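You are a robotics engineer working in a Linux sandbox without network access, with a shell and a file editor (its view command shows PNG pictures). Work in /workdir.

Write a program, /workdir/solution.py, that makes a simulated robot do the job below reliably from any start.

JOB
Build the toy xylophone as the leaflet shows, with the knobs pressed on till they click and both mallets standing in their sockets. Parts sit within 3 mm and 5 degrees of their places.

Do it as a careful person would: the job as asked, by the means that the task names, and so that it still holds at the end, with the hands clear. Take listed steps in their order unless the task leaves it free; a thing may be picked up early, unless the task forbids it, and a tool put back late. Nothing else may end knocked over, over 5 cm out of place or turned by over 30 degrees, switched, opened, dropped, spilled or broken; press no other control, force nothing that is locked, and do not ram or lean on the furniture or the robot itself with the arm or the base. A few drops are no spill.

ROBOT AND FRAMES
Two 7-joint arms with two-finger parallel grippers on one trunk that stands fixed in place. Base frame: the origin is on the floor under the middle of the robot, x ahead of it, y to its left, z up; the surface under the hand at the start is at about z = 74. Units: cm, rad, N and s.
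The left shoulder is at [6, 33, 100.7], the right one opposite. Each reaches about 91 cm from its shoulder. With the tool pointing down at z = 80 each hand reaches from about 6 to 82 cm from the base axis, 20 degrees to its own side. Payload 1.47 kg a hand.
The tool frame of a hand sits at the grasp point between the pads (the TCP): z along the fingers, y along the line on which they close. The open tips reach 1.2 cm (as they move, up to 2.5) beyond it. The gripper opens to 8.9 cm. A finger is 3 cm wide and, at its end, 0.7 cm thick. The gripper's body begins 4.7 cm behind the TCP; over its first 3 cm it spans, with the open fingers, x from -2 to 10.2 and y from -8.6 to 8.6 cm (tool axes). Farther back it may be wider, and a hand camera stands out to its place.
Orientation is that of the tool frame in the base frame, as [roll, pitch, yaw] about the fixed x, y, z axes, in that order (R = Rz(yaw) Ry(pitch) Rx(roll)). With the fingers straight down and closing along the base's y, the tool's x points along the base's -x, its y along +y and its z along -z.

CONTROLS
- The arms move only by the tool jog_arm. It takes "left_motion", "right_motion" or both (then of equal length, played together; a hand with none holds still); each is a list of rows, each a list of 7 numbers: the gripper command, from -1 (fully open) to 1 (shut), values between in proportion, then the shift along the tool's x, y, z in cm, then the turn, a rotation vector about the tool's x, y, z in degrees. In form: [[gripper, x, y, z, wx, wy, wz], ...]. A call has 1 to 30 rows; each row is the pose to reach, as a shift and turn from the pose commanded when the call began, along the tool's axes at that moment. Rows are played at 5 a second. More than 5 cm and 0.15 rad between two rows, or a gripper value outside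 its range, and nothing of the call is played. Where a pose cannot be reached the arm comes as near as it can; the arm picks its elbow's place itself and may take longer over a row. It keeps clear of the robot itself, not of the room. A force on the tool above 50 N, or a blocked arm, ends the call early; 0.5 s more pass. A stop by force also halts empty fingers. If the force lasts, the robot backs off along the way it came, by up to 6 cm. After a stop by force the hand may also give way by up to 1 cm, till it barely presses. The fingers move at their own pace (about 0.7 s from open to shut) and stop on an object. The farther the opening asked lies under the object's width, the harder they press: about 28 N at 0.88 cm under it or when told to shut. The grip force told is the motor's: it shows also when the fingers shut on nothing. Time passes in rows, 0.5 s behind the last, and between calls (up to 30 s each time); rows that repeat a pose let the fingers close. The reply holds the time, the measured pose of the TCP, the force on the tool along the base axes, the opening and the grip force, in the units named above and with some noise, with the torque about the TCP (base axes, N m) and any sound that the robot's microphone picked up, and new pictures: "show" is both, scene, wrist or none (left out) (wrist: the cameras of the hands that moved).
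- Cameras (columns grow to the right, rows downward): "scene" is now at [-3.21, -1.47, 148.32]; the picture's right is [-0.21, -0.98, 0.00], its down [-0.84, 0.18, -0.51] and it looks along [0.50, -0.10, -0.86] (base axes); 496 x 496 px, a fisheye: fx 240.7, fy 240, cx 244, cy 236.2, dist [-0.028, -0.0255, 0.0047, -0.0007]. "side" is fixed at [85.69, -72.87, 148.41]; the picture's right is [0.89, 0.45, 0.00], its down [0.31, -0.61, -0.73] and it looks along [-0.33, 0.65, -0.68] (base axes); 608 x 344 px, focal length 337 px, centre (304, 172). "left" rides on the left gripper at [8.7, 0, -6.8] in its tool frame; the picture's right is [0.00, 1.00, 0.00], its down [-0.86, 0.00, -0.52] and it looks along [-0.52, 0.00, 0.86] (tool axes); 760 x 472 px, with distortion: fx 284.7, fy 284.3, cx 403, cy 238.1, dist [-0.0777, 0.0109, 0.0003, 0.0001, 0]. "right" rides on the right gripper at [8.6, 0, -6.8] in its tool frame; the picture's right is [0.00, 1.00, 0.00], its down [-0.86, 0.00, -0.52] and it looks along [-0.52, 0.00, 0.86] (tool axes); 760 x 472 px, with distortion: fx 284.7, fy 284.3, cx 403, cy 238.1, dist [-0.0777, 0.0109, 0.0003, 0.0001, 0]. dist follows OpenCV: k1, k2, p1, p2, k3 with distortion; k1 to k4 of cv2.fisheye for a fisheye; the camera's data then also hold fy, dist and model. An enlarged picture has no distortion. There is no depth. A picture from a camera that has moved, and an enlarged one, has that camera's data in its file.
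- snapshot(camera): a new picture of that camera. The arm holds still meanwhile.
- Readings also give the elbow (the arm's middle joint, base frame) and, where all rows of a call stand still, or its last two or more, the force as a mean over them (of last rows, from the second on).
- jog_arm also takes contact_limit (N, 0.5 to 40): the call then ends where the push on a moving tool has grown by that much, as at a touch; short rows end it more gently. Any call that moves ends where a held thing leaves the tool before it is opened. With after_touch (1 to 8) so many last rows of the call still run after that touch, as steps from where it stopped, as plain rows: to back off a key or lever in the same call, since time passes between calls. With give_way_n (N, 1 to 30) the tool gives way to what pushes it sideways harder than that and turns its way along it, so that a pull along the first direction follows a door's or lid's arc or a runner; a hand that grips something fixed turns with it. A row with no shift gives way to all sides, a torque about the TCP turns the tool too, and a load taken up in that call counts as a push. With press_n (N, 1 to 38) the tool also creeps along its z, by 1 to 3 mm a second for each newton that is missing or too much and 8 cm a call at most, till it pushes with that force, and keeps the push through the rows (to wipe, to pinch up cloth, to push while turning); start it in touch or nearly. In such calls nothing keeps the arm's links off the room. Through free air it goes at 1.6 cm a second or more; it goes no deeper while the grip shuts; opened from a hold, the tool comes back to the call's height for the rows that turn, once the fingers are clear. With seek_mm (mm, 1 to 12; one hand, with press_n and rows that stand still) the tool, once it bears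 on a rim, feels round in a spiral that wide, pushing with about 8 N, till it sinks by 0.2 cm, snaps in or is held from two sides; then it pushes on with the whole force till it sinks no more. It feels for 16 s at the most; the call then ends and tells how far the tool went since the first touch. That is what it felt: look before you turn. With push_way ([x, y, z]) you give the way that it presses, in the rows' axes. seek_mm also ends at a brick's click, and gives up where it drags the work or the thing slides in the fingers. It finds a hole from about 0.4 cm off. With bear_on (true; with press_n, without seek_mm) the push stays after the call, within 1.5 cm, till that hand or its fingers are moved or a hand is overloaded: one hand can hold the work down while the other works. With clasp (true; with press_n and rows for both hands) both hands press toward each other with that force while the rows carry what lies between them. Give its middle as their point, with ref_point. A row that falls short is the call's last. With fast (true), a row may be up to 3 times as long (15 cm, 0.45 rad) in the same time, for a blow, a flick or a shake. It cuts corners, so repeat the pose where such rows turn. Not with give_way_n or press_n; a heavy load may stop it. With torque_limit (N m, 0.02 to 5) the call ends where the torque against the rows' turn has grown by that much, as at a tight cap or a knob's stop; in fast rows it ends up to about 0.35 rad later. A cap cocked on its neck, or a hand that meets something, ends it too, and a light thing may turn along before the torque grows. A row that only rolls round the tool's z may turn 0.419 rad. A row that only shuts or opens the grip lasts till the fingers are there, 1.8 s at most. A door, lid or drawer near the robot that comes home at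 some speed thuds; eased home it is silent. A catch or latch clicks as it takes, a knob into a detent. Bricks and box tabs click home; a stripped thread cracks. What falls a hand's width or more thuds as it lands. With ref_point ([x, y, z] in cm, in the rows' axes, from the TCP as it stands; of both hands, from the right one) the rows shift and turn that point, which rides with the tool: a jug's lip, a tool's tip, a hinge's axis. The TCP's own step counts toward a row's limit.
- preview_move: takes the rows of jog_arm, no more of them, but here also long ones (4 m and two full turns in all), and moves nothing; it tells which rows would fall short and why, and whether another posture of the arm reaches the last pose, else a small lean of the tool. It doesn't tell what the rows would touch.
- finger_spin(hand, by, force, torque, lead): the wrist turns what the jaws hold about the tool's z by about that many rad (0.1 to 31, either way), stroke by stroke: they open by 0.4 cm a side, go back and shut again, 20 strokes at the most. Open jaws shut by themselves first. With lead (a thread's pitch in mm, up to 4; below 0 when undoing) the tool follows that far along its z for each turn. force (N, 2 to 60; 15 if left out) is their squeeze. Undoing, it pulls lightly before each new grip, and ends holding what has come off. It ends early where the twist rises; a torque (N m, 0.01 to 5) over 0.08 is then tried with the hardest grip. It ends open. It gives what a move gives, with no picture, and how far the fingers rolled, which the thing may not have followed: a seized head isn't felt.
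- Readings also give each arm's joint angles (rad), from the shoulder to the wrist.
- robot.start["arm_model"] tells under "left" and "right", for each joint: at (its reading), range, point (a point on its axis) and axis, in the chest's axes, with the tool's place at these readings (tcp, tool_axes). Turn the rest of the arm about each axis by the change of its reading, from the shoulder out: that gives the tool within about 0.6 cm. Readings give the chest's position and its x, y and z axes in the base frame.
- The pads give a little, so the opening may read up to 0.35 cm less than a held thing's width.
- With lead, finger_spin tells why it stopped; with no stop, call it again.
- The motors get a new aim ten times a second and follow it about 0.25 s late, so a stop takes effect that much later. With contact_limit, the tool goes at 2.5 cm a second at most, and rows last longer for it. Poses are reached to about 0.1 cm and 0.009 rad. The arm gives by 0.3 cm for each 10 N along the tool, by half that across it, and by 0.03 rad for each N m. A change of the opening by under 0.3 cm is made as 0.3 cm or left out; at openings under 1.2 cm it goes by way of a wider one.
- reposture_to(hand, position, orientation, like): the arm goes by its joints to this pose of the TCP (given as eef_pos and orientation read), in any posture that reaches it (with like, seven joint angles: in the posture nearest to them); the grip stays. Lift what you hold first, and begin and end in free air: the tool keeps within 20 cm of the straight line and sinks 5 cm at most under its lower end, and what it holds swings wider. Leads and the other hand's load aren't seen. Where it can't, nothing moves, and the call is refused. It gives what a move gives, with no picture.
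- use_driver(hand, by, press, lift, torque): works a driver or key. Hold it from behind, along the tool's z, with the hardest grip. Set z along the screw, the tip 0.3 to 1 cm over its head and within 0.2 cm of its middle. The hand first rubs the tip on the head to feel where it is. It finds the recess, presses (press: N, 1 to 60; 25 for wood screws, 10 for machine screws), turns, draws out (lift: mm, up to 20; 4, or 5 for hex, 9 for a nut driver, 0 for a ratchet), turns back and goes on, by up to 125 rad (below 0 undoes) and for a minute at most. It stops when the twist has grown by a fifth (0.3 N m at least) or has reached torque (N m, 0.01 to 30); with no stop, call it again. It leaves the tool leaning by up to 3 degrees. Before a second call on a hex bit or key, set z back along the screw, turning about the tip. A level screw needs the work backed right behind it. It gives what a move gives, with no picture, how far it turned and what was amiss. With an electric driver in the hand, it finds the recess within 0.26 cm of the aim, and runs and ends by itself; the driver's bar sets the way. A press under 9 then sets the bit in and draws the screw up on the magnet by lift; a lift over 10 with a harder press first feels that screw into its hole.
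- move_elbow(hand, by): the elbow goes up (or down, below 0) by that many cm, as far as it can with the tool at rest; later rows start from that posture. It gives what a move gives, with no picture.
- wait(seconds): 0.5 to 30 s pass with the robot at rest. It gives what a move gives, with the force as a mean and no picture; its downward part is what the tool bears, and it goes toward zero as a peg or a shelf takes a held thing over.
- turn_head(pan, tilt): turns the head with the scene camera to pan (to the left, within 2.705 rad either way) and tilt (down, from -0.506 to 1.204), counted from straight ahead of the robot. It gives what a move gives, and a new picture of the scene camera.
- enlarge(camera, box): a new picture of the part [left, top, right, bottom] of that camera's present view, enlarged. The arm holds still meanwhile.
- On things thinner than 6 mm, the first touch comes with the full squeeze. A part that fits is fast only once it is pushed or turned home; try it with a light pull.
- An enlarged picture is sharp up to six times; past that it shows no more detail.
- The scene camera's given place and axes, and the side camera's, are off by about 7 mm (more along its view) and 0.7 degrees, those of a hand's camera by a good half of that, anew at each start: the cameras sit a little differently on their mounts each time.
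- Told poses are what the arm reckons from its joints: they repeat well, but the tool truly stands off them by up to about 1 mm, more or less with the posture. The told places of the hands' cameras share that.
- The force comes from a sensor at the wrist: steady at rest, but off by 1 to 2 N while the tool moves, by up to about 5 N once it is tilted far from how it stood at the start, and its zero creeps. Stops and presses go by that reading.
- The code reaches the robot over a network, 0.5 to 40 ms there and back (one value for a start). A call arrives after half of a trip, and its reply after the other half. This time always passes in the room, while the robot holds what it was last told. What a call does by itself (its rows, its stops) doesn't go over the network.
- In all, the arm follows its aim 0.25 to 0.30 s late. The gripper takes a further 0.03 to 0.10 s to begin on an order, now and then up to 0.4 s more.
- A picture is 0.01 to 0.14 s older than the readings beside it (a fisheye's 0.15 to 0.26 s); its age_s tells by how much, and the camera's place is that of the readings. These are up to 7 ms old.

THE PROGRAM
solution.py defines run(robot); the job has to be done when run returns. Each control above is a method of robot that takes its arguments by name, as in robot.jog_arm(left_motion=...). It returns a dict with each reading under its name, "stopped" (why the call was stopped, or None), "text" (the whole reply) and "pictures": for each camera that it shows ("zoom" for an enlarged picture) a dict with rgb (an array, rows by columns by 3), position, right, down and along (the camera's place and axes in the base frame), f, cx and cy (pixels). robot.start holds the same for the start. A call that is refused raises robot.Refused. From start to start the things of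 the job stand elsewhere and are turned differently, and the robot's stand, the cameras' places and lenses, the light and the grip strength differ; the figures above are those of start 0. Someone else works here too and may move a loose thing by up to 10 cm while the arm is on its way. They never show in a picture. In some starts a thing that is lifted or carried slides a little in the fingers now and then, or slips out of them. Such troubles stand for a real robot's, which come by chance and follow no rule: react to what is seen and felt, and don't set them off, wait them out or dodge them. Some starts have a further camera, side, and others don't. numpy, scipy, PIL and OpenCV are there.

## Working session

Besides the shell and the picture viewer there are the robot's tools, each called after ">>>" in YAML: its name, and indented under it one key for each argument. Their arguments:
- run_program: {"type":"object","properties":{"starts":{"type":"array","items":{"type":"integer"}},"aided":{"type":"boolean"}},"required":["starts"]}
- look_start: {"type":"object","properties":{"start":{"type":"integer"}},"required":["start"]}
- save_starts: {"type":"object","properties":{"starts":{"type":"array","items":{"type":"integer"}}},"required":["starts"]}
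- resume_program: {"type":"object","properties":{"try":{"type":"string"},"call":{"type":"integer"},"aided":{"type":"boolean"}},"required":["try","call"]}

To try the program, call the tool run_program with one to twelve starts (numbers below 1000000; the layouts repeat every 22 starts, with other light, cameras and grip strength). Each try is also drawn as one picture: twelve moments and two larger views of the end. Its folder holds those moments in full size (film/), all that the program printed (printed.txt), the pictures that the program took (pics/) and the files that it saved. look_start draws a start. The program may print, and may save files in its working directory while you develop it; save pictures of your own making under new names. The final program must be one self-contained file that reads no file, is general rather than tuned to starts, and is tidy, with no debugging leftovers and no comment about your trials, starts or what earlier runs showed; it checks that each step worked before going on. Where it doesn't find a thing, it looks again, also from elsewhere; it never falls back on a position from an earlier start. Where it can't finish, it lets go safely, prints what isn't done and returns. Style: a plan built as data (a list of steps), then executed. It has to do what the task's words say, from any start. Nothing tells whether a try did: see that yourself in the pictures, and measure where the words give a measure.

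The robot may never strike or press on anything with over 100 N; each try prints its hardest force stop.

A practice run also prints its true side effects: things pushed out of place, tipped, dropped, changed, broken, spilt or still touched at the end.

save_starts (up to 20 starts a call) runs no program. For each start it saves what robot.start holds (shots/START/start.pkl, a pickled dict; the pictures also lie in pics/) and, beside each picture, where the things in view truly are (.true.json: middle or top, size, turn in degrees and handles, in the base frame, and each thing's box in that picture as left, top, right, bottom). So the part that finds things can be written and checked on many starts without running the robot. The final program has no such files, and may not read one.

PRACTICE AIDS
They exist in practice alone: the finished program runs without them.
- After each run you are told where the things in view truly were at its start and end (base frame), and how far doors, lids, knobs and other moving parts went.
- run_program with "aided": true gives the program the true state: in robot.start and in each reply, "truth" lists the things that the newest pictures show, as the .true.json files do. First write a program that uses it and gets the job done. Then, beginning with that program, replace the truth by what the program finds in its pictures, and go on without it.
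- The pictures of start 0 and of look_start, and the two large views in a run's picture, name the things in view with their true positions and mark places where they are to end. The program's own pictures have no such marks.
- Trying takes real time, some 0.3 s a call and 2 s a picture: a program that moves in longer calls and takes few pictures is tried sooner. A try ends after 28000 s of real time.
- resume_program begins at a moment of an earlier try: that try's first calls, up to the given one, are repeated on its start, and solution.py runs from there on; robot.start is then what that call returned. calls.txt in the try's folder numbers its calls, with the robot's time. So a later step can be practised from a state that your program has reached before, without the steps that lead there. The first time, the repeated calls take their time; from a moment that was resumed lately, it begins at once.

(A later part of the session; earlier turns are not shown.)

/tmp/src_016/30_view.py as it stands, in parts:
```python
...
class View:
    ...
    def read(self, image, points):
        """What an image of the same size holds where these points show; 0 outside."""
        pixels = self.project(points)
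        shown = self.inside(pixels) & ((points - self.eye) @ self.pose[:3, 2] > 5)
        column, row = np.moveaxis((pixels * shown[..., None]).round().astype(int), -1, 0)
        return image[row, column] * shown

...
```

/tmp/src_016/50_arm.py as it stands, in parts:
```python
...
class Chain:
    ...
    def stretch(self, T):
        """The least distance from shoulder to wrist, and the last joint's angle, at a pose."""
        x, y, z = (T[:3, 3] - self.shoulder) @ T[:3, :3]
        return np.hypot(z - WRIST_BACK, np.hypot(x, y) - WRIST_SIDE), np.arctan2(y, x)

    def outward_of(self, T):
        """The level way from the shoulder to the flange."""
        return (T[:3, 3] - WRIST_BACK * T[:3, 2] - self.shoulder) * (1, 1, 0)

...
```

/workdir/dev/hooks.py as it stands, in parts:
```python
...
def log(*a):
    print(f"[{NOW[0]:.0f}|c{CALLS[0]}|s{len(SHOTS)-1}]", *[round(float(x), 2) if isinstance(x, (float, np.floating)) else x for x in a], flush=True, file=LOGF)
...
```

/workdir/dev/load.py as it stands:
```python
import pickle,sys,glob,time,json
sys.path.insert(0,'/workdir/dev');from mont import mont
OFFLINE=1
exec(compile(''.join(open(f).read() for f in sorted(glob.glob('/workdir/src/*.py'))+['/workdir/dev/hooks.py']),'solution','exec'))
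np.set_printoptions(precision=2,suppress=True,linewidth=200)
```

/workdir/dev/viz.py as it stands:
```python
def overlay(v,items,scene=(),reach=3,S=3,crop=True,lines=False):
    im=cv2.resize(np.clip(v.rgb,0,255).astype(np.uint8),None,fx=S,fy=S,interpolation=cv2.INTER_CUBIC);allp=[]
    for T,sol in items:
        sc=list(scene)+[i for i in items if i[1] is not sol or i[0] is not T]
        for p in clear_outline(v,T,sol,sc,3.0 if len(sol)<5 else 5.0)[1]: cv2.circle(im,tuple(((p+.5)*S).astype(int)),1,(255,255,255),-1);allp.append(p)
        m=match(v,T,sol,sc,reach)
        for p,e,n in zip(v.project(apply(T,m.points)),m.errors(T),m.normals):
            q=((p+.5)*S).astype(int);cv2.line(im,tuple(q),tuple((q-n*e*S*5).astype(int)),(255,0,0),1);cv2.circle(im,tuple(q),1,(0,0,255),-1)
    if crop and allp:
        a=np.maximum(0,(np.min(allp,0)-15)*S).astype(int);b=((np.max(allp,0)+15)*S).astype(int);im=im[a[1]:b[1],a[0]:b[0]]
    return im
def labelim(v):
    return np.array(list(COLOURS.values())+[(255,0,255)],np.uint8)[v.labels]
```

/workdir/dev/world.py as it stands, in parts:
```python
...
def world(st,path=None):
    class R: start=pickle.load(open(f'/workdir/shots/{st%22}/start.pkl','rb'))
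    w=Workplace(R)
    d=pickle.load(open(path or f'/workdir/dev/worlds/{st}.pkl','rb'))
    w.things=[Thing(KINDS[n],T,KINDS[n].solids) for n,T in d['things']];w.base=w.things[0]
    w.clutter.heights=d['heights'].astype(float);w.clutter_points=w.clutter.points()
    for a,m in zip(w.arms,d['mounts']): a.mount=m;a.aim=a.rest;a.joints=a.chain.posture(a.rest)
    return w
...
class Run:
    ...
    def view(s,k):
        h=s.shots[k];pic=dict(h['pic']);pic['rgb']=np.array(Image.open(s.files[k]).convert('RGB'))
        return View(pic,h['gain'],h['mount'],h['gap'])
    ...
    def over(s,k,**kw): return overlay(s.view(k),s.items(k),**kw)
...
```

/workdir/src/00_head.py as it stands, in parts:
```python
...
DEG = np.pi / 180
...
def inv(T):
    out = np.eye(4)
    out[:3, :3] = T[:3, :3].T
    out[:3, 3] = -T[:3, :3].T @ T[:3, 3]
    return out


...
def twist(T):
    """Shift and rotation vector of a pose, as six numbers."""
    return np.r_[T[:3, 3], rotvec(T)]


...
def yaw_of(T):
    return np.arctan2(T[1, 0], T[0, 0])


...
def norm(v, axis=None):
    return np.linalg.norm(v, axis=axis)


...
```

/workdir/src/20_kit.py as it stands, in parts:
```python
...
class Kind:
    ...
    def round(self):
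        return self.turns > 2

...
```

```bash
cd /workdir; grep -v "hardest press of base, trunk or arm so far: [0-9]* N', 'stops so far: [0-9]*'\] " runs/019_start61/log.txt | sed -n '210,262p' | cut -c1-215; grep -h -B3 "joints off" runs/018*/log.txt runs/019*/log.txt | grep -E "joints off|care" | cut -c1-200
```

```text
[1184|c518|s159]  leads 0.83@[39. 30. 75.] 0.83@[39. 30. 75.] 0.49@[53. -1. 79.] 0.40@[53. -1. 79.] 0.18@[103. -31.  77.] 0.15@[ 78. -63.  79.] 0.14@[ 77. -62.  79.] 0.09@[ 63. -50.  82.]
[1184|c518|s159]   care 0.2
[1216|c522|s161]   care 0.2
[1220|c523|s161] TROUBLE the left arm was stopped: stopped in row 1 (left hand): the arm was blocked (forearm on something outside); the commanded pose is now the measured one
[1220|c523|s161]   swing left 1 [ 0.53 -1.03 -0.48  3.   -0.82  0.7   0.69] [37.5  29.97 94.31]
[1265|c546|s171] stock [] base 0.92 [('keeper strip', array([39.5, 29.6]))]
[1265|c546|s171]  leads 0.93@[39. 30. 75.] 0.84@[39. 30. 75.] 0.62@[53. -1. 80.] 0.53@[53. -1. 79.] 0.35@[102. -33.  77.] 0.06@[47. -2. 79.] -0.11@[ 61. -64.  75.] -0.12@[ 62. -68.  75.]
[1265|c546|s171]   care 0.2
[1296|c550|s173]   care 0.2
[1298|c551|s173] TROUBLE the left arm was stopped: stopped in row 1 (left hand): the arm was blocked (forearm on something outside); the commanded pose is now the measured one
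[1298|c551|s173]   swing left 1 [ 0.56 -1.04 -0.52  2.99 -0.85  0.73  0.71] [37.55 29.9  94.29]
[1341|c574|s183] stock [] base 0.92 [('keeper strip', array([39.5, 29.5]))]
[1341|c574|s183]  leads 0.91@[39. 30. 75.] 0.91@[39. 30. 75.] 0.40@[53. -1. 79.] 0.23@[ 50. -60.  76.] 0.12@[42. 23. 77.] 0.07@[ 53. -50.  81.] 0.07@[47. -2. 79.] 0.06@[ 59. -69.  75.]
[1341|c574|s183]   care 0.2
[1372|c578|s185]   care 0.2
[1375|c579|s185] TROUBLE the left arm was stopped: stopped in row 1 (left hand): the arm was blocked (forearm on something outside); the commanded pose is now the measured one
[1375|c579|s185]   swing left 1 [ 0.56 -1.04 -0.51  2.99 -0.86  0.72  0.73] [37.59 29.73 94.28]
[1419|c602|s195] stock [] base 0.9 [('keeper strip', array([39.5, 29.6]))]
[1419|c602|s195]  leads 0.97@[40. 30. 75.] 0.97@[40. 30. 75.] 0.36@[53. -1. 79.] 0.10@[19. 48. 78.] 0.09@[46. -2. 79.] 0.05@[78. -4. 77.] 0.01@[ 62. -51.  81.] -0.02@[78.  9. 88.]
[1419|c602|s195]   care 0.2
[1454|c606|s197]   care 0.2
[1456|c607|s197] TROUBLE the left arm was stopped: stopped in row 1 (left hand): the arm was blocked (forearm on something outside); the commanded pose is now the measured one
[1456|c607|s197]   swing left 1 [ 0.56 -1.04 -0.52  3.   -0.85  0.72  0.71] [37.54 29.78 94.23]
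[1502|c630|s207] stock [] base 0.91 [('keeper strip', array([39.5, 29.6]))]
[1502|c630|s207]  leads 0.81@[39. 30. 75.] 0.80@[39. 30. 75.] 0.63@[53. -1. 79.] 0.51@[53. -1. 79.] 0.13@[ 77. -62.  79.] 0.10@[ 61. -71.  75.] 0.09@[ 63. -49.  83.] 0.08@[ 56. -59.  83.]
[1502|c630|s207]   care 0.2
[1536|c634|s209]   care 0.2
[1540|c635|s209] TROUBLE the left arm was stopped: stopped in row 1 (left hand): the arm was blocked (forearm on something outside); the commanded pose is now the measured one
[1540|c635|s209]   swing left 1 [ 0.53 -1.03 -0.49  2.99 -0.84  0.72  0.71] [37.61 30.52 94.23]
[1584|c658|s219] stock [] base 0.92 [('keeper strip', array([39.5, 29.6]))]
[1584|c658|s219]  leads 0.92@[39. 30. 75.] 0.92@[39. 30. 75.] 0.63@[53. -1. 81.] 0.32@[102. -32.  77.] 0.08@[ 50. -46.  75.] 0.07@[ 59. -66.  75.] 0.06@[46. -2. 79.] 0.04@[ 60. -58.  75.]
[1584|c658|s219]   care 0.2
[1619|c662|s221]   care 0.2
[1622|c663|s221] TROUBLE the left arm was stopped: stopped in row 1 (left hand): the arm was blocked (forearm on something outside); the commanded pose is now the measured one
[1622|c663|s221]   swing left 1 [ 0.56 -1.04 -0.52  3.   -0.85  0.72  0.71] [37.55 29.75 94.26]
[1665|c686|s231] stock [] base 0.92 [('keeper strip', array([39.5, 29.5]))]
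[1665|c686|s231]  leads 0.91@[39. 30. 75.] 0.91@[39. 30. 75.] 0.66@[53. -1. 79.] 0.58@[53. -1. 79.] 0.07@[47. -2. 79.] 0.04@[ 59. -68.  75.] -0.03@[42. 25. 74.] -0.08@[ 61. -64.  75.]
[1665|c686|s231]   care 0.2
[1698|c690|s233]   care 0.2
[1700|c691|s233] TROUBLE the left arm was stopped: stopped in row 1 (left hand): the arm was blocked (forearm on something outside); the commanded pose is now the measured one
[1700|c691|s233]   swing left 1 [ 0.56 -1.04 -0.52  2.99 -0.85  0.72  0.71] [37.59 29.73 94.32]
[1744|c714|s243] stock [] base 0.92 [('keeper strip', array([39.5, 29.6]))]
[1744|c714|s243]  leads 0.98@[39. 30. 75.] 0.97@[40. 30. 75.] 0.67@[53. -1. 79.] 0.47@[79. -2. 75.] 0.11@[19. 48. 78.] 0.02@[ 62. -51.  80.] 0.02@[46. -2. 79.] -0.12@[ 53. -65.  78.]
[1744|c714|s243]   care 0.2
[1780|c718|s245]   care 0.2
[1782|c719|s245] TROUBLE the left arm was stopped: stopped in row 1 (left hand): the arm was blocked (forearm on something outside); the commanded pose is now the measured one
[1782|c719|s245]   swing left 1 [ 0.56 -1.04 -0.52  2.99 -0.85  0.72  0.71] [37.56 29.79 94.27]
[1828|c742|s255] stock [] base 0.92 [('keeper strip', array([39.5, 29.6]))]
[1828|c742|s255]  leads 0.79@[39. 30. 75.] 0.79@[39. 30. 75.] 0.56@[53.  0. 81.] 0.19@[102. -31.  78.] 0.15@[ 78. -62.  79.] 0.14@[ 77. -62.  79.] 0.09@[47. -2. 79.] 0.07@[ 57. -64.  75.]
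[1828|c742|s255]   care 0.2
[1859|c746|s257]   care 0.2
[1861|c747|s257] TROUBLE the left arm was stopped: stopped in row 1 (left hand): the arm was blocked (forearm on something outside); the commanded pose is now the measured one
[1861|c747|s257]   swing left 1 [ 0.56 -1.05 -0.52  3.   -0.85  0.72  0.71] [37.49 29.77 94.22]
[807|c417|s108]   joints off [-0.37  0.33  0.6   2.35  2.34  0.35 -2.85] [-0.22  0.3   0.44  2.36  2.31  0.39 -2.77]
[405|c210|s61]   care 0.6
[412|c211|s61]   joints off [-0.3  -0.1   1.16  2.71 -1.21  0.32  2.01] [-0.47 -0.18  1.33  2.73 -1.11  0.25  1.94]
[895|c407|s120]   joints off [ 0.19 -0.9   1.01  2.98  0.54  0.51  0.64] [ 0.26 -0.83  0.9   2.99  0.34  0.47  0.78]
[1188|c582|s165]   joints off [ 0.18 -0.95  0.99  3.    0.6   0.54  0.56] [ 0.29 -0.85  0.82  3.02  0.29  0.48  0.76]
[1628|c732|s214]   joints off [ 0.15 -0.89  0.84  3.05  0.51  0.43  0.45] [ 0.25 -0.83  0.65  3.07  0.2   0.39  0.65]
[1732|c773|s226]   joints off [ 0.27 -0.9   0.94  2.99  0.43  0.53  0.73] [ 0.33 -0.86  0.85  3.    0.29  0.51  0.83]
[235|c90|s31]   joints off [ 0.33 -1.01  0.91  3.02  0.47  0.62  0.71] [ 0.45 -0.92  0.73  3.04  0.18  0.58  0.9 ]
[645|c266|s89]   joints off [ 0.3  -0.91  0.95  3.    0.43  0.54  0.77] [ 0.35 -0.87  0.88  3.01  0.31  0.52  0.85]
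[405|c193|s67]   joints off [ 0.44 -1.2   1.04  3.01  0.62  0.84  0.76] [ 0.63 -1.    0.77  3.04  0.19  0.73  1.05]
```

```bash
cd /workdir; cat > /tmp/v3.py <<'E'
exec(open('/workdir/dev/world.py').read())
w=world(1)
rows=[]
for p in sorted(glob.glob('/workdir/runs/01[689]_start*')):
    d=pickle.load(open(p+'/log.pkl','rb'))
    for s in d['shots']:
        ch=w.arms[s['side']=='right'].chain
        rows.append((s['q'][3],ch.stretch(s['aim'])[0],norm(ch.outward_of(s['aim'])),s['gap']<.3, len(s['fits'])>0,*s['aim'][:3,3],s['side']=='right'))
a=np.array(rows,float)
for lo in np.arange(2.5,3.2,.05):
    m=(a[:,0]>=lo)&(a[:,0]<lo+.05)
    if m.any(): print(round(lo,2),m.sum(),'shut',int(a[m,3].sum()),'stretch',a[m,1].min().round(1),a[m,1].max().round(1),'outw',a[m,2].min().round(1),a[m,2].max().round(1))
print(a[(a[:,0]>2.85)&(a[:,3]==0)])
E
python3 /tmp/v3.py
```

```text
2.5 84 shut 60 stretch 30.2 32.6 outw 32.1 39.6
2.55 110 shut 69 stretch 29.0 31.2 outw 30.1 38.2
2.6 28 shut 21 stretch 28.1 29.9 outw 30.1 36.6
2.65 40 shut 9 stretch 26.3 28.3 outw 31.0 35.1
2.7 21 shut 11 stretch 25.0 27.0 outw 31.3 33.7
2.75 27 shut 15 stretch 23.9 25.4 outw 21.9 32.3
2.8 59 shut 52 stretch 22.0 24.0 outw 21.9 30.7
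2.85 9 shut 7 stretch 21.7 22.6 outw 28.0 29.1
2.9 35 shut 35 stretch 19.5 20.9 outw 25.1 27.0
2.95 10 shut 10 stretch 18.0 19.3 outw 20.6 25.4
3.0 16 shut 16 stretch 16.7 17.8 outw 19.0 23.8
3.05 25 shut 25 stretch 15.2 16.7 outw 16.4 21.6
3.1 22 shut 22 stretch 13.9 14.9 outw 13.9 20.6
[[  2.85  22.57  29.14   0.     1.    35.   -30.    82.72   1.  ]
 [  2.85  22.48  29.06   0.     1.    34.92 -29.91  82.72   1.  ]]
```

```bash
cd /workdir; sed -n 1,110p runs/019_start79/log.txt | grep -v -E "held|   base" | cut -c1-170 | head -90
```

```text
[42|c17|s7] mount left [-0.35 -0.12 -1.04 -0.15  0.07  0.07] [57.08  8.17 74.  ] -92.1 0.98
[84|c34|s15] mount right [ 0.32  0.01  0.01 -0.04 -0.26 -0.19] [57.06  8.2  74.  ] -91.62 0.99
[90|c36|s15] stock [] base 0.97 []
[90|c36|s15] MOVE rail l c4 p0 o4 68,24 >61,10
[103|c39|s16]  at pick 0.94 [-0.07  0.01  0.01  0.01 -0.01 -0.51] [0.01 0.02] wide 0.94
[107|c42|s16]  gap 1.4 [-0.4 -0.1  0.5]
[117|c46|s18]    misfit 0.33 height 7.88
[120|c48|s19]    misfit 0.18 height 5.56
[122|c50|s20]    misfit 0.13 height 5.64
[123|c52|s21]    misfit 0.12 height 5.65
[126|c54|s21]  lower 4.99
[128|c56|s22]    misfit 0.03 height 5.56
[130|c58|s23]    misfit 0.08 height 5.66
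[132|c60|s23]  lower 4.94
[134|c62|s24]    misfit 0.19 height 5.5
[136|c64|s25]    misfit 0.15 height 5.7
[138|c66|s26]    misfit 0.19 height 5.54
[140|c68|s27]    misfit 0.13 height 5.56
[143|c71|s27]  lower 4.93
[145|c73|s28]    misfit 0.19 height 5.6
[147|c75|s29]    misfit 0.08 height 5.63
[150|c78|s29]  lower 4.94
[152|c80|s30]    misfit 0.39 height 5.63
[154|c82|s31]    misfit 0.2 height 5.58
[156|c84|s32]    misfit 0.15 height 5.54
[158|c86|s33]    misfit 0.11 height 5.64
[161|c89|s33]  lower 4.94
[163|c91|s34]    misfit 0.06 height 5.66
[165|c93|s35]    misfit 0.17 height 5.61
[167|c95|s36]    misfit 0.07 height 5.48
[170|c98|s36]  lower 4.91
[172|c100|s37]    misfit 0.3 height 5.62
[174|c102|s38]    misfit 0.17 height 5.7
[176|c104|s39]    misfit 0.15 height 5.49
[178|c106|s40]    misfit 0.09 height 5.64
[181|c109|s40]  lower 4.94
[183|c111|s41]    misfit 0.28 height 5.7
[185|c113|s42]    misfit 0.1 height 5.55
[188|c116|s42]  lower 4.98
[189|c117|s42] TROUBLE the rail does not go into its seat
[189|c117|s42] DROP rail 20 28 [66.95 23.86 83.5 ]
[246|c146|s52] stock ['rail'] base 0.94 []
[246|c146|s52]  leads 0.61@[66. 19. 76.] 0.06@[ 98. -35.  81.] 0.05@[60. 10. 77.] 0.02@[69. 24. 75.] 0.02@[54. 10. 77.] -0.13@[ 50. -54.  75.] -0.13@[ 61. -57.  75.] -0.1
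[292|c155|s56]  study [65.92 18.74 76.04] merit 0.78 [65.99 18.61 76.03] tilt 89.75 yaw 44.09 tidy False 
[292|c155|s56] MOVE rail l c6 p90 o13 r-63 s0.35 65,20 LAY >39,-12
[304|c159|s57]  at pick 0.87 [ 0.1   0.02  0.03  0.04 -0.02 -0.36] [0.03 0.03] wide 0.87
[310|c162|s57]  gap 1.99 [-0.1  0.2 -0.8]
[371|c192|s67] stock [] base 0.97 [('rail', array([ 39.1, -11.4]))]
[371|c192|s67]  leads 0.89@[ 39. -11.  75.] 0.89@[ 39. -11.  75.] 0.88@[ 39. -11.  75.] 0.07@[101. -24.  79.] 0.02@[54. 10. 77.] 0.00@[61. 10. 77.] -0.13@[ 62. -57.  75.]
[405|c193|s67]   joints off [ 0.44 -1.2   1.04  3.01  0.62  0.84  0.76] [ 0.63 -1.    0.77  3.04  0.19  0.73  1.05]
[413|c198|s70]   care 0.6
[422|c202|s71]  study [ 38.91 -11.34  75.45] merit 0.9 [ 38.94 -11.51  75.45] tilt 0.0 yaw 60.12 tidy True 
[422|c202|s71] MOVE rail l c4 p0 o4 39,-12 >54,10
[433|c205|s72]  at pick 0.93 [ 0.09  0.    0.   -0.02  0.01 -0.5 ] [0.01 0.02] wide 0.93
[438|c208|s72]  gap 1.4 [-0.2  0.1 -0.9]
```

```bash
cd /workdir; sed -n 6,50p runs/019_start79/log.txt | cut -c1-130; sed -n 110,220p runs/019_start79/log.txt | grep -E "MOVE|lower|TROUBLE|stock|seated" | cut -c1-100 | head -24; cat dev/viz.py; cat > /tmp/v1.py <<'E'
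exec(open('/workdir/dev/world.py').read())
R=Run('019_start79')
print(R.shots[23]['gain'],R.shots[23]['pic'])
R.over(23,S=2,crop=False)
E
python3 /tmp/v1.py
```

```text
[107|c42|s16]  gap 1.4 [-0.4 -0.1  0.5]
[110|c44|s17]  held 0.93 [ 0.09 -0.01  0.06  0.05  0.11 -0.6 ] true 
[117|c46|s18]   base 0.96 [ 0.09  0.3  -0.01]
[117|c46|s18]  held 0.84 [ 0.09 -0.02  0.09  0.03 -0.02 -0.58] true 
[117|c46|s18]    misfit 0.33 height 7.88
[120|c48|s19]   base 0.93 [-0.02  0.17 -0.01]
[120|c48|s19]  held 0.85 [ 0.09 -0.02  0.08  0.03  0.   -0.58] true 
[120|c48|s19]    misfit 0.18 height 5.56
[122|c50|s20]   base 0.93 [ 0.02 -0.05 -0.01]
[122|c50|s20]  held 0.84 [ 0.1  -0.02  0.08  0.03 -0.04 -0.58] true 
[122|c50|s20]    misfit 0.13 height 5.64
[123|c52|s21]   base 0.94 [-0.03 -0.   -0.01]
[123|c52|s21]  held 0.82 [ 0.09 -0.02  0.08  0.03 -0.05 -0.58] true 
[123|c52|s21]    misfit 0.12 height 5.65
[126|c54|s21]  lower 4.99
[128|c56|s22]   base 0.93 [ 0.01 -0.06 -0.02]
[128|c56|s22]  held 0.85 [ 0.09 -0.02  0.08  0.03  0.07 -0.58] true 
[128|c56|s22]    misfit 0.03 height 5.56
[130|c58|s23]   base 0.94 [ 0.02 -0.05 -0.03]
[130|c58|s23]  held 0.83 [ 0.1  -0.02  0.08  0.03  0.04 -0.58] true 
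[130|c58|s23]    misfit 0.08 height 5.66
[132|c60|s23]  lower 4.94
[134|c62|s24]   base 0.92 [ 0.01  0.16 -0.01]
[134|c62|s24]  held 0.84 [ 0.1  -0.02  0.08  0.03  0.1  -0.57] true 
[134|c62|s24]    misfit 0.19 height 5.5
[136|c64|s25]   base 0.93 [-0.03 -0.08 -0.02]
[136|c64|s25]  held 0.83 [ 0.1  -0.02  0.07  0.03  0.07 -0.58] true 
[136|c64|s25]    misfit 0.15 height 5.7
[138|c66|s26]   base 0.93 [ 0.01  0.14 -0.01]
[138|c66|s26]  held 0.84 [ 0.1  -0.02  0.08  0.04  0.09 -0.58] true 
[138|c66|s26]    misfit 0.19 height 5.54
[140|c68|s27]   base 0.94 [-0.01 -0.11 -0.01]
[140|c68|s27]  held 0.83 [ 0.1  -0.02  0.08  0.03  0.07 -0.58] true 
[140|c68|s27]    misfit 0.13 height 5.56
[143|c71|s27]  lower 4.93
[145|c73|s28]   base 0.94 [ 0.03  0.1  -0.01]
[145|c73|s28]  held 0.83 [ 0.1  -0.02  0.07  0.02  0.07 -0.58] true 
[145|c73|s28]    misfit 0.19 height 5.6
[147|c75|s29]   base 0.94 [-0.   -0.01 -0.  ]
[147|c75|s29]  held 0.82 [ 0.1  -0.02  0.08  0.02  0.06 -0.59] true 
[147|c75|s29]    misfit 0.08 height 5.63
[150|c78|s29]  lower 4.94
[152|c80|s30]   base 0.95 [-0.02 -0.34 -0.07]
[152|c80|s30]  held 0.83 [ 0.1  -0.02  0.08  0.02  0.07 -0.58] true 
[152|c80|s30]    misfit 0.39 height 5.63
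[450|c216|s75]  lower 4.92
[456|c222|s77]  lower 4.92
[463|c229|s79]  lower 4.91
[473|c238|s82]  lower 4.91
[484|c249|s86]  lower 4.93
[491|c256|s88]  lower 4.95
[502|c267|s92]  lower 4.91
[514|c278|s96]  lower 4.89
[514|c279|s96] TROUBLE the rail does not go into its seat
[568|c309|s106] stock ['rail'] base 0.89 []
[618|c319|s110] MOVE rail l c2 p0 o0 52,10 LAY >45,6
[666|c331|s111] MOVE rail r c4 p10 o4 45,6 >54,10
[693|c345|s115]  lower 0.2
[697|c348|s116]  seated 0.91 0.04 0.26 tilt 0.71 
[702|c349|s116] MOVE rail r c4 p10 o4 69,-8 >61,10
[730|c363|s120]  lower 0.2
def overlay(v,items,scene=(),reach=3,S=3,crop=True,lines=False):
    im=cv2.resize(np.clip(v.rgb,0,255).astype(np.uint8),None,fx=S,fy=S,interpolation=cv2.INTER_CUBIC);allp=[]
    for T,sol in items:
        sc=list(scene)+[i for i in items if i[1] is not sol or i[0] is not T]
        for p in clear_outline(v,T,sol,sc,3.0 if len(sol)<5 else 5.0)[1]: cv2.circle(im,tuple(((p+.5)*S).astype(int)),1,(255,255,255),-1);allp.append(p)
        m=match(v,T,sol,sc,reach)
        for p,e,n in zip(v.project(apply(T,m.points)),m.errors(T),m.normals):
            q=((p+.5)*S).astype(int);cv2.line(im,tuple(q),tuple((q-n*e*S*5).astype(int)),(255,0,0),1);cv2.circle(im,tuple(q),1,(0,0,255),-1)
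    if crop and allp:
        a=np.maximum(0,(np.min(allp,0)-15)*S).astype(int);b=((np.max(allp,0)+15)*S).astype(int);im=im[a[1]:b[1],a[0]:b[0]]
    return im
def labelim(v):
    return np.array(list(COLOURS.values())+[(255,0,255)],np.uint8)[v.labels]
[0.98 1.01 0.97] {'position': array([59.41, -2.81, 90.56]), 'right': array([-1. ,  0.1,  0. ]), 'down': array([0.08, 0.85, 0.52]), 'along': array([ 0.05,  0.51, -0.86]), 'f': 284.7, 'cx': 403.0, 'cy': 238.1, 'fy': 284.3, 'dist': array([-0.08,  0.01,  0.  ,  0.  ,  0.  ]), 'model': 'radial', 'age_s': 0.028}
```

View /workdir/dev/a.png

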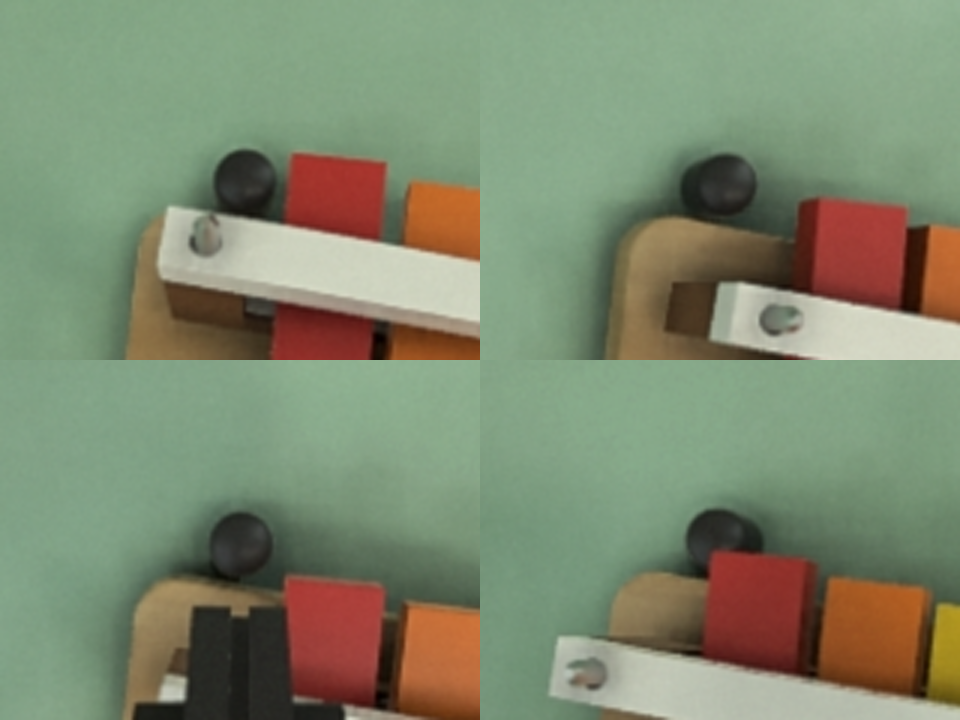

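```bash
cd /workdir; cat src/35_match.py
```

```text
# ---------------------------------------------------------------- fitting outlines

GAMMA = 2.2
SWELL = 0.4     # px
WIDE_SEARCH = (24, 12, 6, 3, 2)


@dataclass
class Matches:
    """Points on the outline of a thing, and where a picture shows that outline."""
    view: View
    points: np.ndarray
    normals: np.ndarray
    pixels: np.ndarray
    clarity: np.ndarray
    trust: np.ndarray
    expected: int

    def errors(self, T):
        return ((self.view.project(apply(T, self.points)) - self.pixels) * self.normals).sum(1)

    def slopes(self, T, frame):
        """How the errors change as the thing shifts and turns in the axes of a frame."""
        errors = self.errors(T)
        by_shift = np.stack([(self.errors(shifted(T, 1e-3 * axis)) - errors) / 1e-3
                             for axis in frame[:3, :3].T], 1)
        return np.c_[by_shift, np.cross(apply(inv(frame) @ T, self.points), by_shift)]


def outline_points(view, T, solids, spacing):
    """Evenly spread points on the outlines, with their directions, materials and trust."""
    eye = apply(inv(T), view.eye)
    points, tangents, owners = [], [], []
    for solid in solids:
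        edges = solid.outline(eye)
        lengths = norm(unit(edges[:, 1] - eye) - unit(edges[:, 0] - eye), 1) * view.focal[0]
        ends = np.cumsum(lengths)
        along = np.arange(spacing / 2, lengths.sum(), spacing)
        k = np.minimum(np.searchsorted(ends, along), len(ends) - 1)
        share = (ends[k] - along) / lengths[k]
        points.append(edges[k, 1] + share[:, None] * (edges[k, 0] - edges[k, 1]))
        tangents.append(unit(edges[k, 1] - edges[k, 0]))
        owners += [solid] * len(k)
    return (np.concatenate(points), np.concatenate(tangents),
            np.array([solid.material for solid in owners], "U8"),
            np.array([solid.trust for solid in owners]))


def clear_outline(view, T, solids, scene, spacing):
    """The outline points that show between two materials, with their outward normals."""
    points, tangents, own, trust = outline_points(view, T, solids, spacing)
    world = apply(T, points)
    pixels = view.project(world)
    step = unit(view.project(apply(T, points + 0.01 * tangents)) - pixels)
    normals = step[:, ::-1] * (1, -1)
    keep = view.inside(pixels) & ((world - view.eye) @ view.pose[:3, 2] > 2)
    points, own, trust, world, pixels, normals = (
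        values[keep] for values in (points, own, trust, world, pixels, normals))
    offsets = np.array([0, -2.6, -0.8, 0.8, 2.6])
    rays = view.rays(pixels + offsets[:, None, None] * normals)
    depth, seen = cast([(T, solids)] + scene + view.own, view.eye, rays.reshape(-1, 3))
    depth, seen = depth.reshape(5, -1), seen.reshape(5, -1)
    flip = seen[3] == own
    other = np.where(flip, seen[2], seen[3])
    keep = ((depth[0] > norm(world - view.eye, 1) - 0.15) & (seen[1] == seen[2])
            & (seen[3] == seen[4]) & ((seen[2] == own) != flip)
            & np.isin(own, list(HUES)) & np.isin(other, list(HUES)))
    normals = np.where(flip[:, None], -normals, normals)
    return [values[keep] for values in (points, pixels, normals, own, other, trust)]


def edge_within(window):
    """Where a run of colours, half a pixel apart, changes, and how clearly.

    The lens blurs light, not pixel values; shade on the inner side is discounted."""
    brightest = np.maximum(window.max((1, 2), keepdims=True), 30)
    light = brightest / GAMMA * (window / brightest) ** GAMMA
    inner, outer = light[:, 1:3].mean(1), light[:, -3:-1].mean(1)
    noise = (2 ** 2 * np.eye(3) + 0.15 ** 2 * inner[:, :, None] * inner[:, None]
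             + 0.03 ** 2 * outer[:, :, None] * outer[:, None])
    axis = np.linalg.solve(noise, (inner - outer)[..., None])[..., 0]
    contrast = np.maximum((axis * (inner - outer)).sum(1), 1e-6)
    share = ((light[:, 3:-3] - outer[:, None]) * axis[:, None]).sum(2) / contrast[:, None]
    return (np.clip(share, -0.1, 1.1) - 0.5).sum(1) / 2, np.sqrt(contrast)


def match(view, T, solids, scene, reach):
    """Looks for the outline of a thing within `reach` pixels of where the pose T puts it."""
    spacing = 3.0 if len(solids) < 5 else 5.0
    points, pixels, normals, own, other, trust = clear_outline(view, T, solids, scene, spacing)
    if not len(points):
        return Matches(view, points, normals, pixels, trust, trust, 0)
    pad = 6
    s = np.arange(-2 * int(reach) - pad, 2 * int(reach) + pad + 1) / 2
    line = pixels[:, None] + s[:, None] * normals[:, None]
    beside = normals[:, None, ::-1] * (1, -1)
    profile = sum(view.sample(line + k * beside) for k in (-1, 0, 1)) / 3
    hues = hue_space(profile)
    from_own, from_other = (unlike(hues, np.array([HUES[m] for m in side])[:, None])
                            for side in (own, other))
    likeness = (from_other + 0.03) / (from_own + from_other + 0.06)
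    at = np.arange(pad, len(s) - pad)
    drop = sum(likeness[:, at - k] - likeness[:, at + k] for k in (1, 2, 3, 4)) / 4
    fitting = np.exp(-(from_own[:, at - 4] / 0.6) ** 2 - (from_other[:, at + 5] / 0.8) ** 2)
    score = drop * fitting * (1 - 0.3 * (s[at] / (reach + 1)) ** 2)
    best = score.argmax(1)
    window = profile[np.arange(len(points))[:, None], at[best][:, None] + np.arange(-pad, pad + 1)]
    offset, contrast = edge_within(window)
    found = s[at[best]] + offset
    good = (score.max(1) > 0.13) & (contrast > 2)
    return Matches(view, points[good], normals[good], (pixels + found[:, None] * normals)[good],
                   np.clip(contrast[good] / 8, 0, 1), trust[good], len(points))


class Estimate:
    """A pose being fitted: a guess, and how far it may be off along and about a frame's axes.

    A seventh unknown is the swell: by how many pixels the whole outline looks too wide."""

    def __init__(self, guess, spread, solids=(), frame=None):
        self.guess, self.spread, self.solids = guess, np.r_[spread, SWELL], solids
        self.frame = guess if frame is None else frame
        self.change = np.zeros(7)
        self.doubt, self.seen, self.expected = self.spread, 0, 0

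    @property
    def pose(self):
        return self.frame @ pose(self.change[:3], self.change[3:6]) @ inv(self.frame) @ self.guess

    @property
    def share(self):
        """The share of its outline that the pictures show where it should be."""
        return self.seen / (self.expected + 4)


def resting(T, solids, spread=(3, 3, 0.06, 0.004, 0.004, 0.3)):
    """The estimate for a thing that may have shifted and turned on its support."""
    return Estimate(T, spread, solids, pose(T[:3, 3]))


def fit(views, estimates, scene, reaches=(12, 6, 3, 2), mount=None):
    """Fits the estimates to the pictures, and with them the camera's mount, if one is given."""
    unknowns = estimates + [mount] * (mount is not None)
    prior = np.concatenate([e.spread for e in unknowns]) ** -2.0
    for reach in reaches:
        found = [(k, match(view, e.pose, e.solids, scene + [
            (o.pose, o.solids) for o in estimates if o is not e], reach))
            for k, e in enumerate(estimates) for view in views]
        for width in np.geomspace(reach, max(reach / 4, 0.7), 4):
            H, g = np.diag(prior), prior * np.concatenate([e.change for e in unknowns])
            for k, matches in found:
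                e, T = estimates[k], estimates[k].pose
                errors = matches.errors(T) + e.change[6]
                J = np.zeros((len(errors), len(unknowns), 7))
                J[:, k, :6], J[:, k, 6] = matches.slopes(T, T @ inv(e.guess) @ e.frame), 1
                if mount:
                    J[:, -1, :6] = -matches.slopes(T, matches.view.pose)
                J = J.reshape(len(errors), len(prior))
                weights = (matches.clarity * matches.trust / (1 + (errors / width) ** 2)
                           / max(width, 1.2)) ** 2
                H, g = H + J.T @ (J * weights[:, None]), g + J.T @ (weights * errors)
            for e, step in zip(unknowns, np.linalg.solve(H, g).reshape(-1, 7)):
                e.change = e.change - step
            for view in views if mount else ():
                view.pose = view.told @ mount.pose
    for k, e in enumerate(estimates):
        own = [matches for j, matches in found if j == k]
        errors = np.concatenate([(m.errors(e.pose) + e.change[6]) * np.sqrt(m.trust) for m in own])
        e.seen = (1 / (1 + (errors / 1.3) ** 4)).sum()
        e.expected = sum(m.expected for m in own)
        e.doubt = np.sqrt(np.diag(np.linalg.inv(H)))[7 * k:7 * k + 6]
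        fitted(views, e)  #dbg
```

```bash
cd /workdir; cat > /tmp/v1.py <<'E'
exec(open('/workdir/dev/world.py').read())
R=Run('019_start79')
for k in list(range(18,43))+[74,75,76,77,78]:
    s=R.shots[k];v=R.view(k)
    b=[f for f in s['fits'] if f['name']=='base']
    if b: b=b[-1]['pose'];print(k,s['call'],'age',s['pic']['age_s'],'aim',s['aim'][:3,3],'told-aim',twist(inv(s['aim'])@v.tool)*[1,1,1,57,57,57],'base',b[:3,3],round(yaw_of(b)/DEG,2),s['q'] if k in(18,30,74) else '')
Image.fromarray(np.vstack([R.over(k,S=1,crop=False) for k in (29,30)])).save('dev/a.png')
E
python3 /tmp/v1.py
```

```text
18 46 age 0.038 aim [60.15  5.45 86.11] told-aim [-0.    0.03  0.03 -0.08  0.18  0.19] base [57.14  8.53 73.99] -92.04 [-0.02  0.66  0.63  1.56 -0.42  1.06 -0.94]
19 48 age 0.022 aim [60.25  5.71 83.81] told-aim [ 0.01  0.05  0.08 -0.14 -0.14 -0.05] base [57.12  8.7  73.99] -92.07 
20 50 age 0.042 aim [60.25  5.89 83.87] told-aim [-0.06  0.04  0.04  0.13 -0.03  0.17] base [57.14  8.64 73.99] -92.09 
21 52 age 0.051 aim [60.25  5.77 83.82] told-aim [-0.04  0.09  0.01  0.09 -0.27 -0.16] base [57.11  8.64 73.99] -92.07 
22 56 age 0.053 aim [60.28  5.78 83.79] told-aim [ 0.    0.07  0.05  0.03 -0.12 -0.07] base [57.13  8.58 73.98] -92.06 
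23 58 age 0.028 aim [60.27  5.77 83.82] told-aim [-0.03  0.04  0.   -0.01 -0.09  0.02] base [57.14  8.54 73.97] -92.05 
24 62 age 0.05 aim [60.26  5.7  83.76] told-aim [-0.    0.03  0.08 -0.09 -0.02  0.12] base [57.15  8.69 73.99] -92.01 
25 64 age 0.049 aim [60.27  5.88 83.86] told-aim [-0.07  0.05 -0.02 -0.16 -0.02  0.25] base [57.12  8.61 73.98] -92.01 
26 66 age 0.025 aim [60.25  5.73 83.76] told-aim [-0.03  0.05  0.03 -0.23  0.01  0.39] base [57.14  8.75 73.99] -92.02 
27 68 age 0.044 aim [60.27  5.91 83.82] told-aim [-0.01  0.03  0.07 -0.29  0.06  0.04] base [57.12  8.63 73.99] -92.04 
28 73 age 0.039 aim [60.17  5.82 83.86] told-aim [-0.01  0.03  0.05  0.13  0.22  0.09] base [57.15  8.73 73.99] -92.03 
29 75 age 0.038 aim [60.25  5.91 83.84] told-aim [-0.01  0.02  0.03  0.27 -0.01 -0.25] base [57.15  8.72 74.  ] -92.01 
30 80 age 0.047 aim [60.3   5.9  83.83] told-aim [ 0.01  0.02  0.06 -0.02  0.12  0.05] base [57.13  8.38 73.93] -92.03 [-0.01  0.69  0.6   1.58 -0.43  1.02 -0.95]
31 82 age 0.023 aim [60.23  5.59 83.79] told-aim [-0.05  0.04  0.05  0.07 -0.03  0.22] base [57.15  8.64 73.96] -92.04 
32 84 age 0.052 aim [60.26  5.78 83.82] told-aim [ 0.    0.02  0.07 -0.22  0.13 -0.08] base [57.14  8.71 73.99] -92.03 
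33 86 age 0.038 aim [60.24  5.91 83.87] told-aim [-0.03  0.    0.04 -0.1   0.06  0.12] base [57.13  8.77 73.99] -92.03 
34 91 age 0.033 aim [60.19  5.79 83.83] told-aim [ 0.03 -0.   -0.    0.01  0.01  0.31] base [57.12  8.57 73.98] -92.02 
35 93 age 0.039 aim [60.2   5.79 83.77] told-aim [ 0.03 -0.01 -0.03  0.14 -0.04  0.03] base [57.15  8.71 73.99] -92.05 
36 95 age 0.024 aim [60.22  5.93 83.77] told-aim [ 0.01  0.01  0.08 -0.13  0.24  0.22] base [57.14  8.76 73.99] -92.02 
37 100 age 0.023 aim [60.24  6.12 83.86] told-aim [-0.08  0.04  0.06  0.14  0.19 -0.11] base [57.14  8.72 73.99] -92.0 
38 102 age 0.022 aim [60.25  5.84 83.85] told-aim [-0.01  0.01  0.03  0.12 -0.2   0.09] base [57.14  8.52 73.96] -92.02 
39 104 age 0.042 aim [60.22  5.7  83.78] told-aim [-0.02  0.05  0.08 -0.04  0.17  0.29] base [57.11  8.66 73.98] -92.03 
40 106 age 0.027 aim [60.23  5.82 83.85] told-aim [-0.04  0.    0.06 -0.05 -0.08 -0.01] base [57.15  8.7  73.99] -92.05 
41 111 age 0.05 aim [60.11  5.86 83.84] told-aim [ 0.01 -0.   -0.   -0.08 -0.23  0.22] base [57.13  8.57 73.97] -92.03 
42 113 age 0.036 aim [60.2   5.78 83.75] told-aim [-0.    0.05  0.02  0.2   0.03  0.18] base [57.13  8.67 73.97] -92.03 
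74 212 age 0.026 aim [53.89  5.51 86.1 ] told-aim [-0.03  0.08  0.06  0.07  0.11  0.24] base [57.08  8.57 73.99] -92.07 [ 0.27  0.4   0.28  1.85 -0.13  0.91 -0.92]
75 214 age 0.05 aim [53.93  5.85 83.84] told-aim [-0.05  0.01  0.06 -0.11  0.03 -0.03] base [57.09  8.6  73.96] -92.08 
76 218 age 0.024 aim [53.87  5.86 83.81] told-aim [ 0.02  0.02  0.04 -0.3  -0.04  0.21] base [57.09  8.74 73.99] -92.08 
77 220 age 0.037 aim [53.88  6.07 83.81] told-aim [-0.    0.06  0.05 -0.04 -0.24 -0.04] base [57.08  8.79 74.  ] -92.09 
78 224 age 0.041 aim [53.9   6.1  83.82] told-aim [-0.01  0.08  0.1  -0.02  0.19  0.21] base [57.08  8.81 74.  ] -92.09 
```

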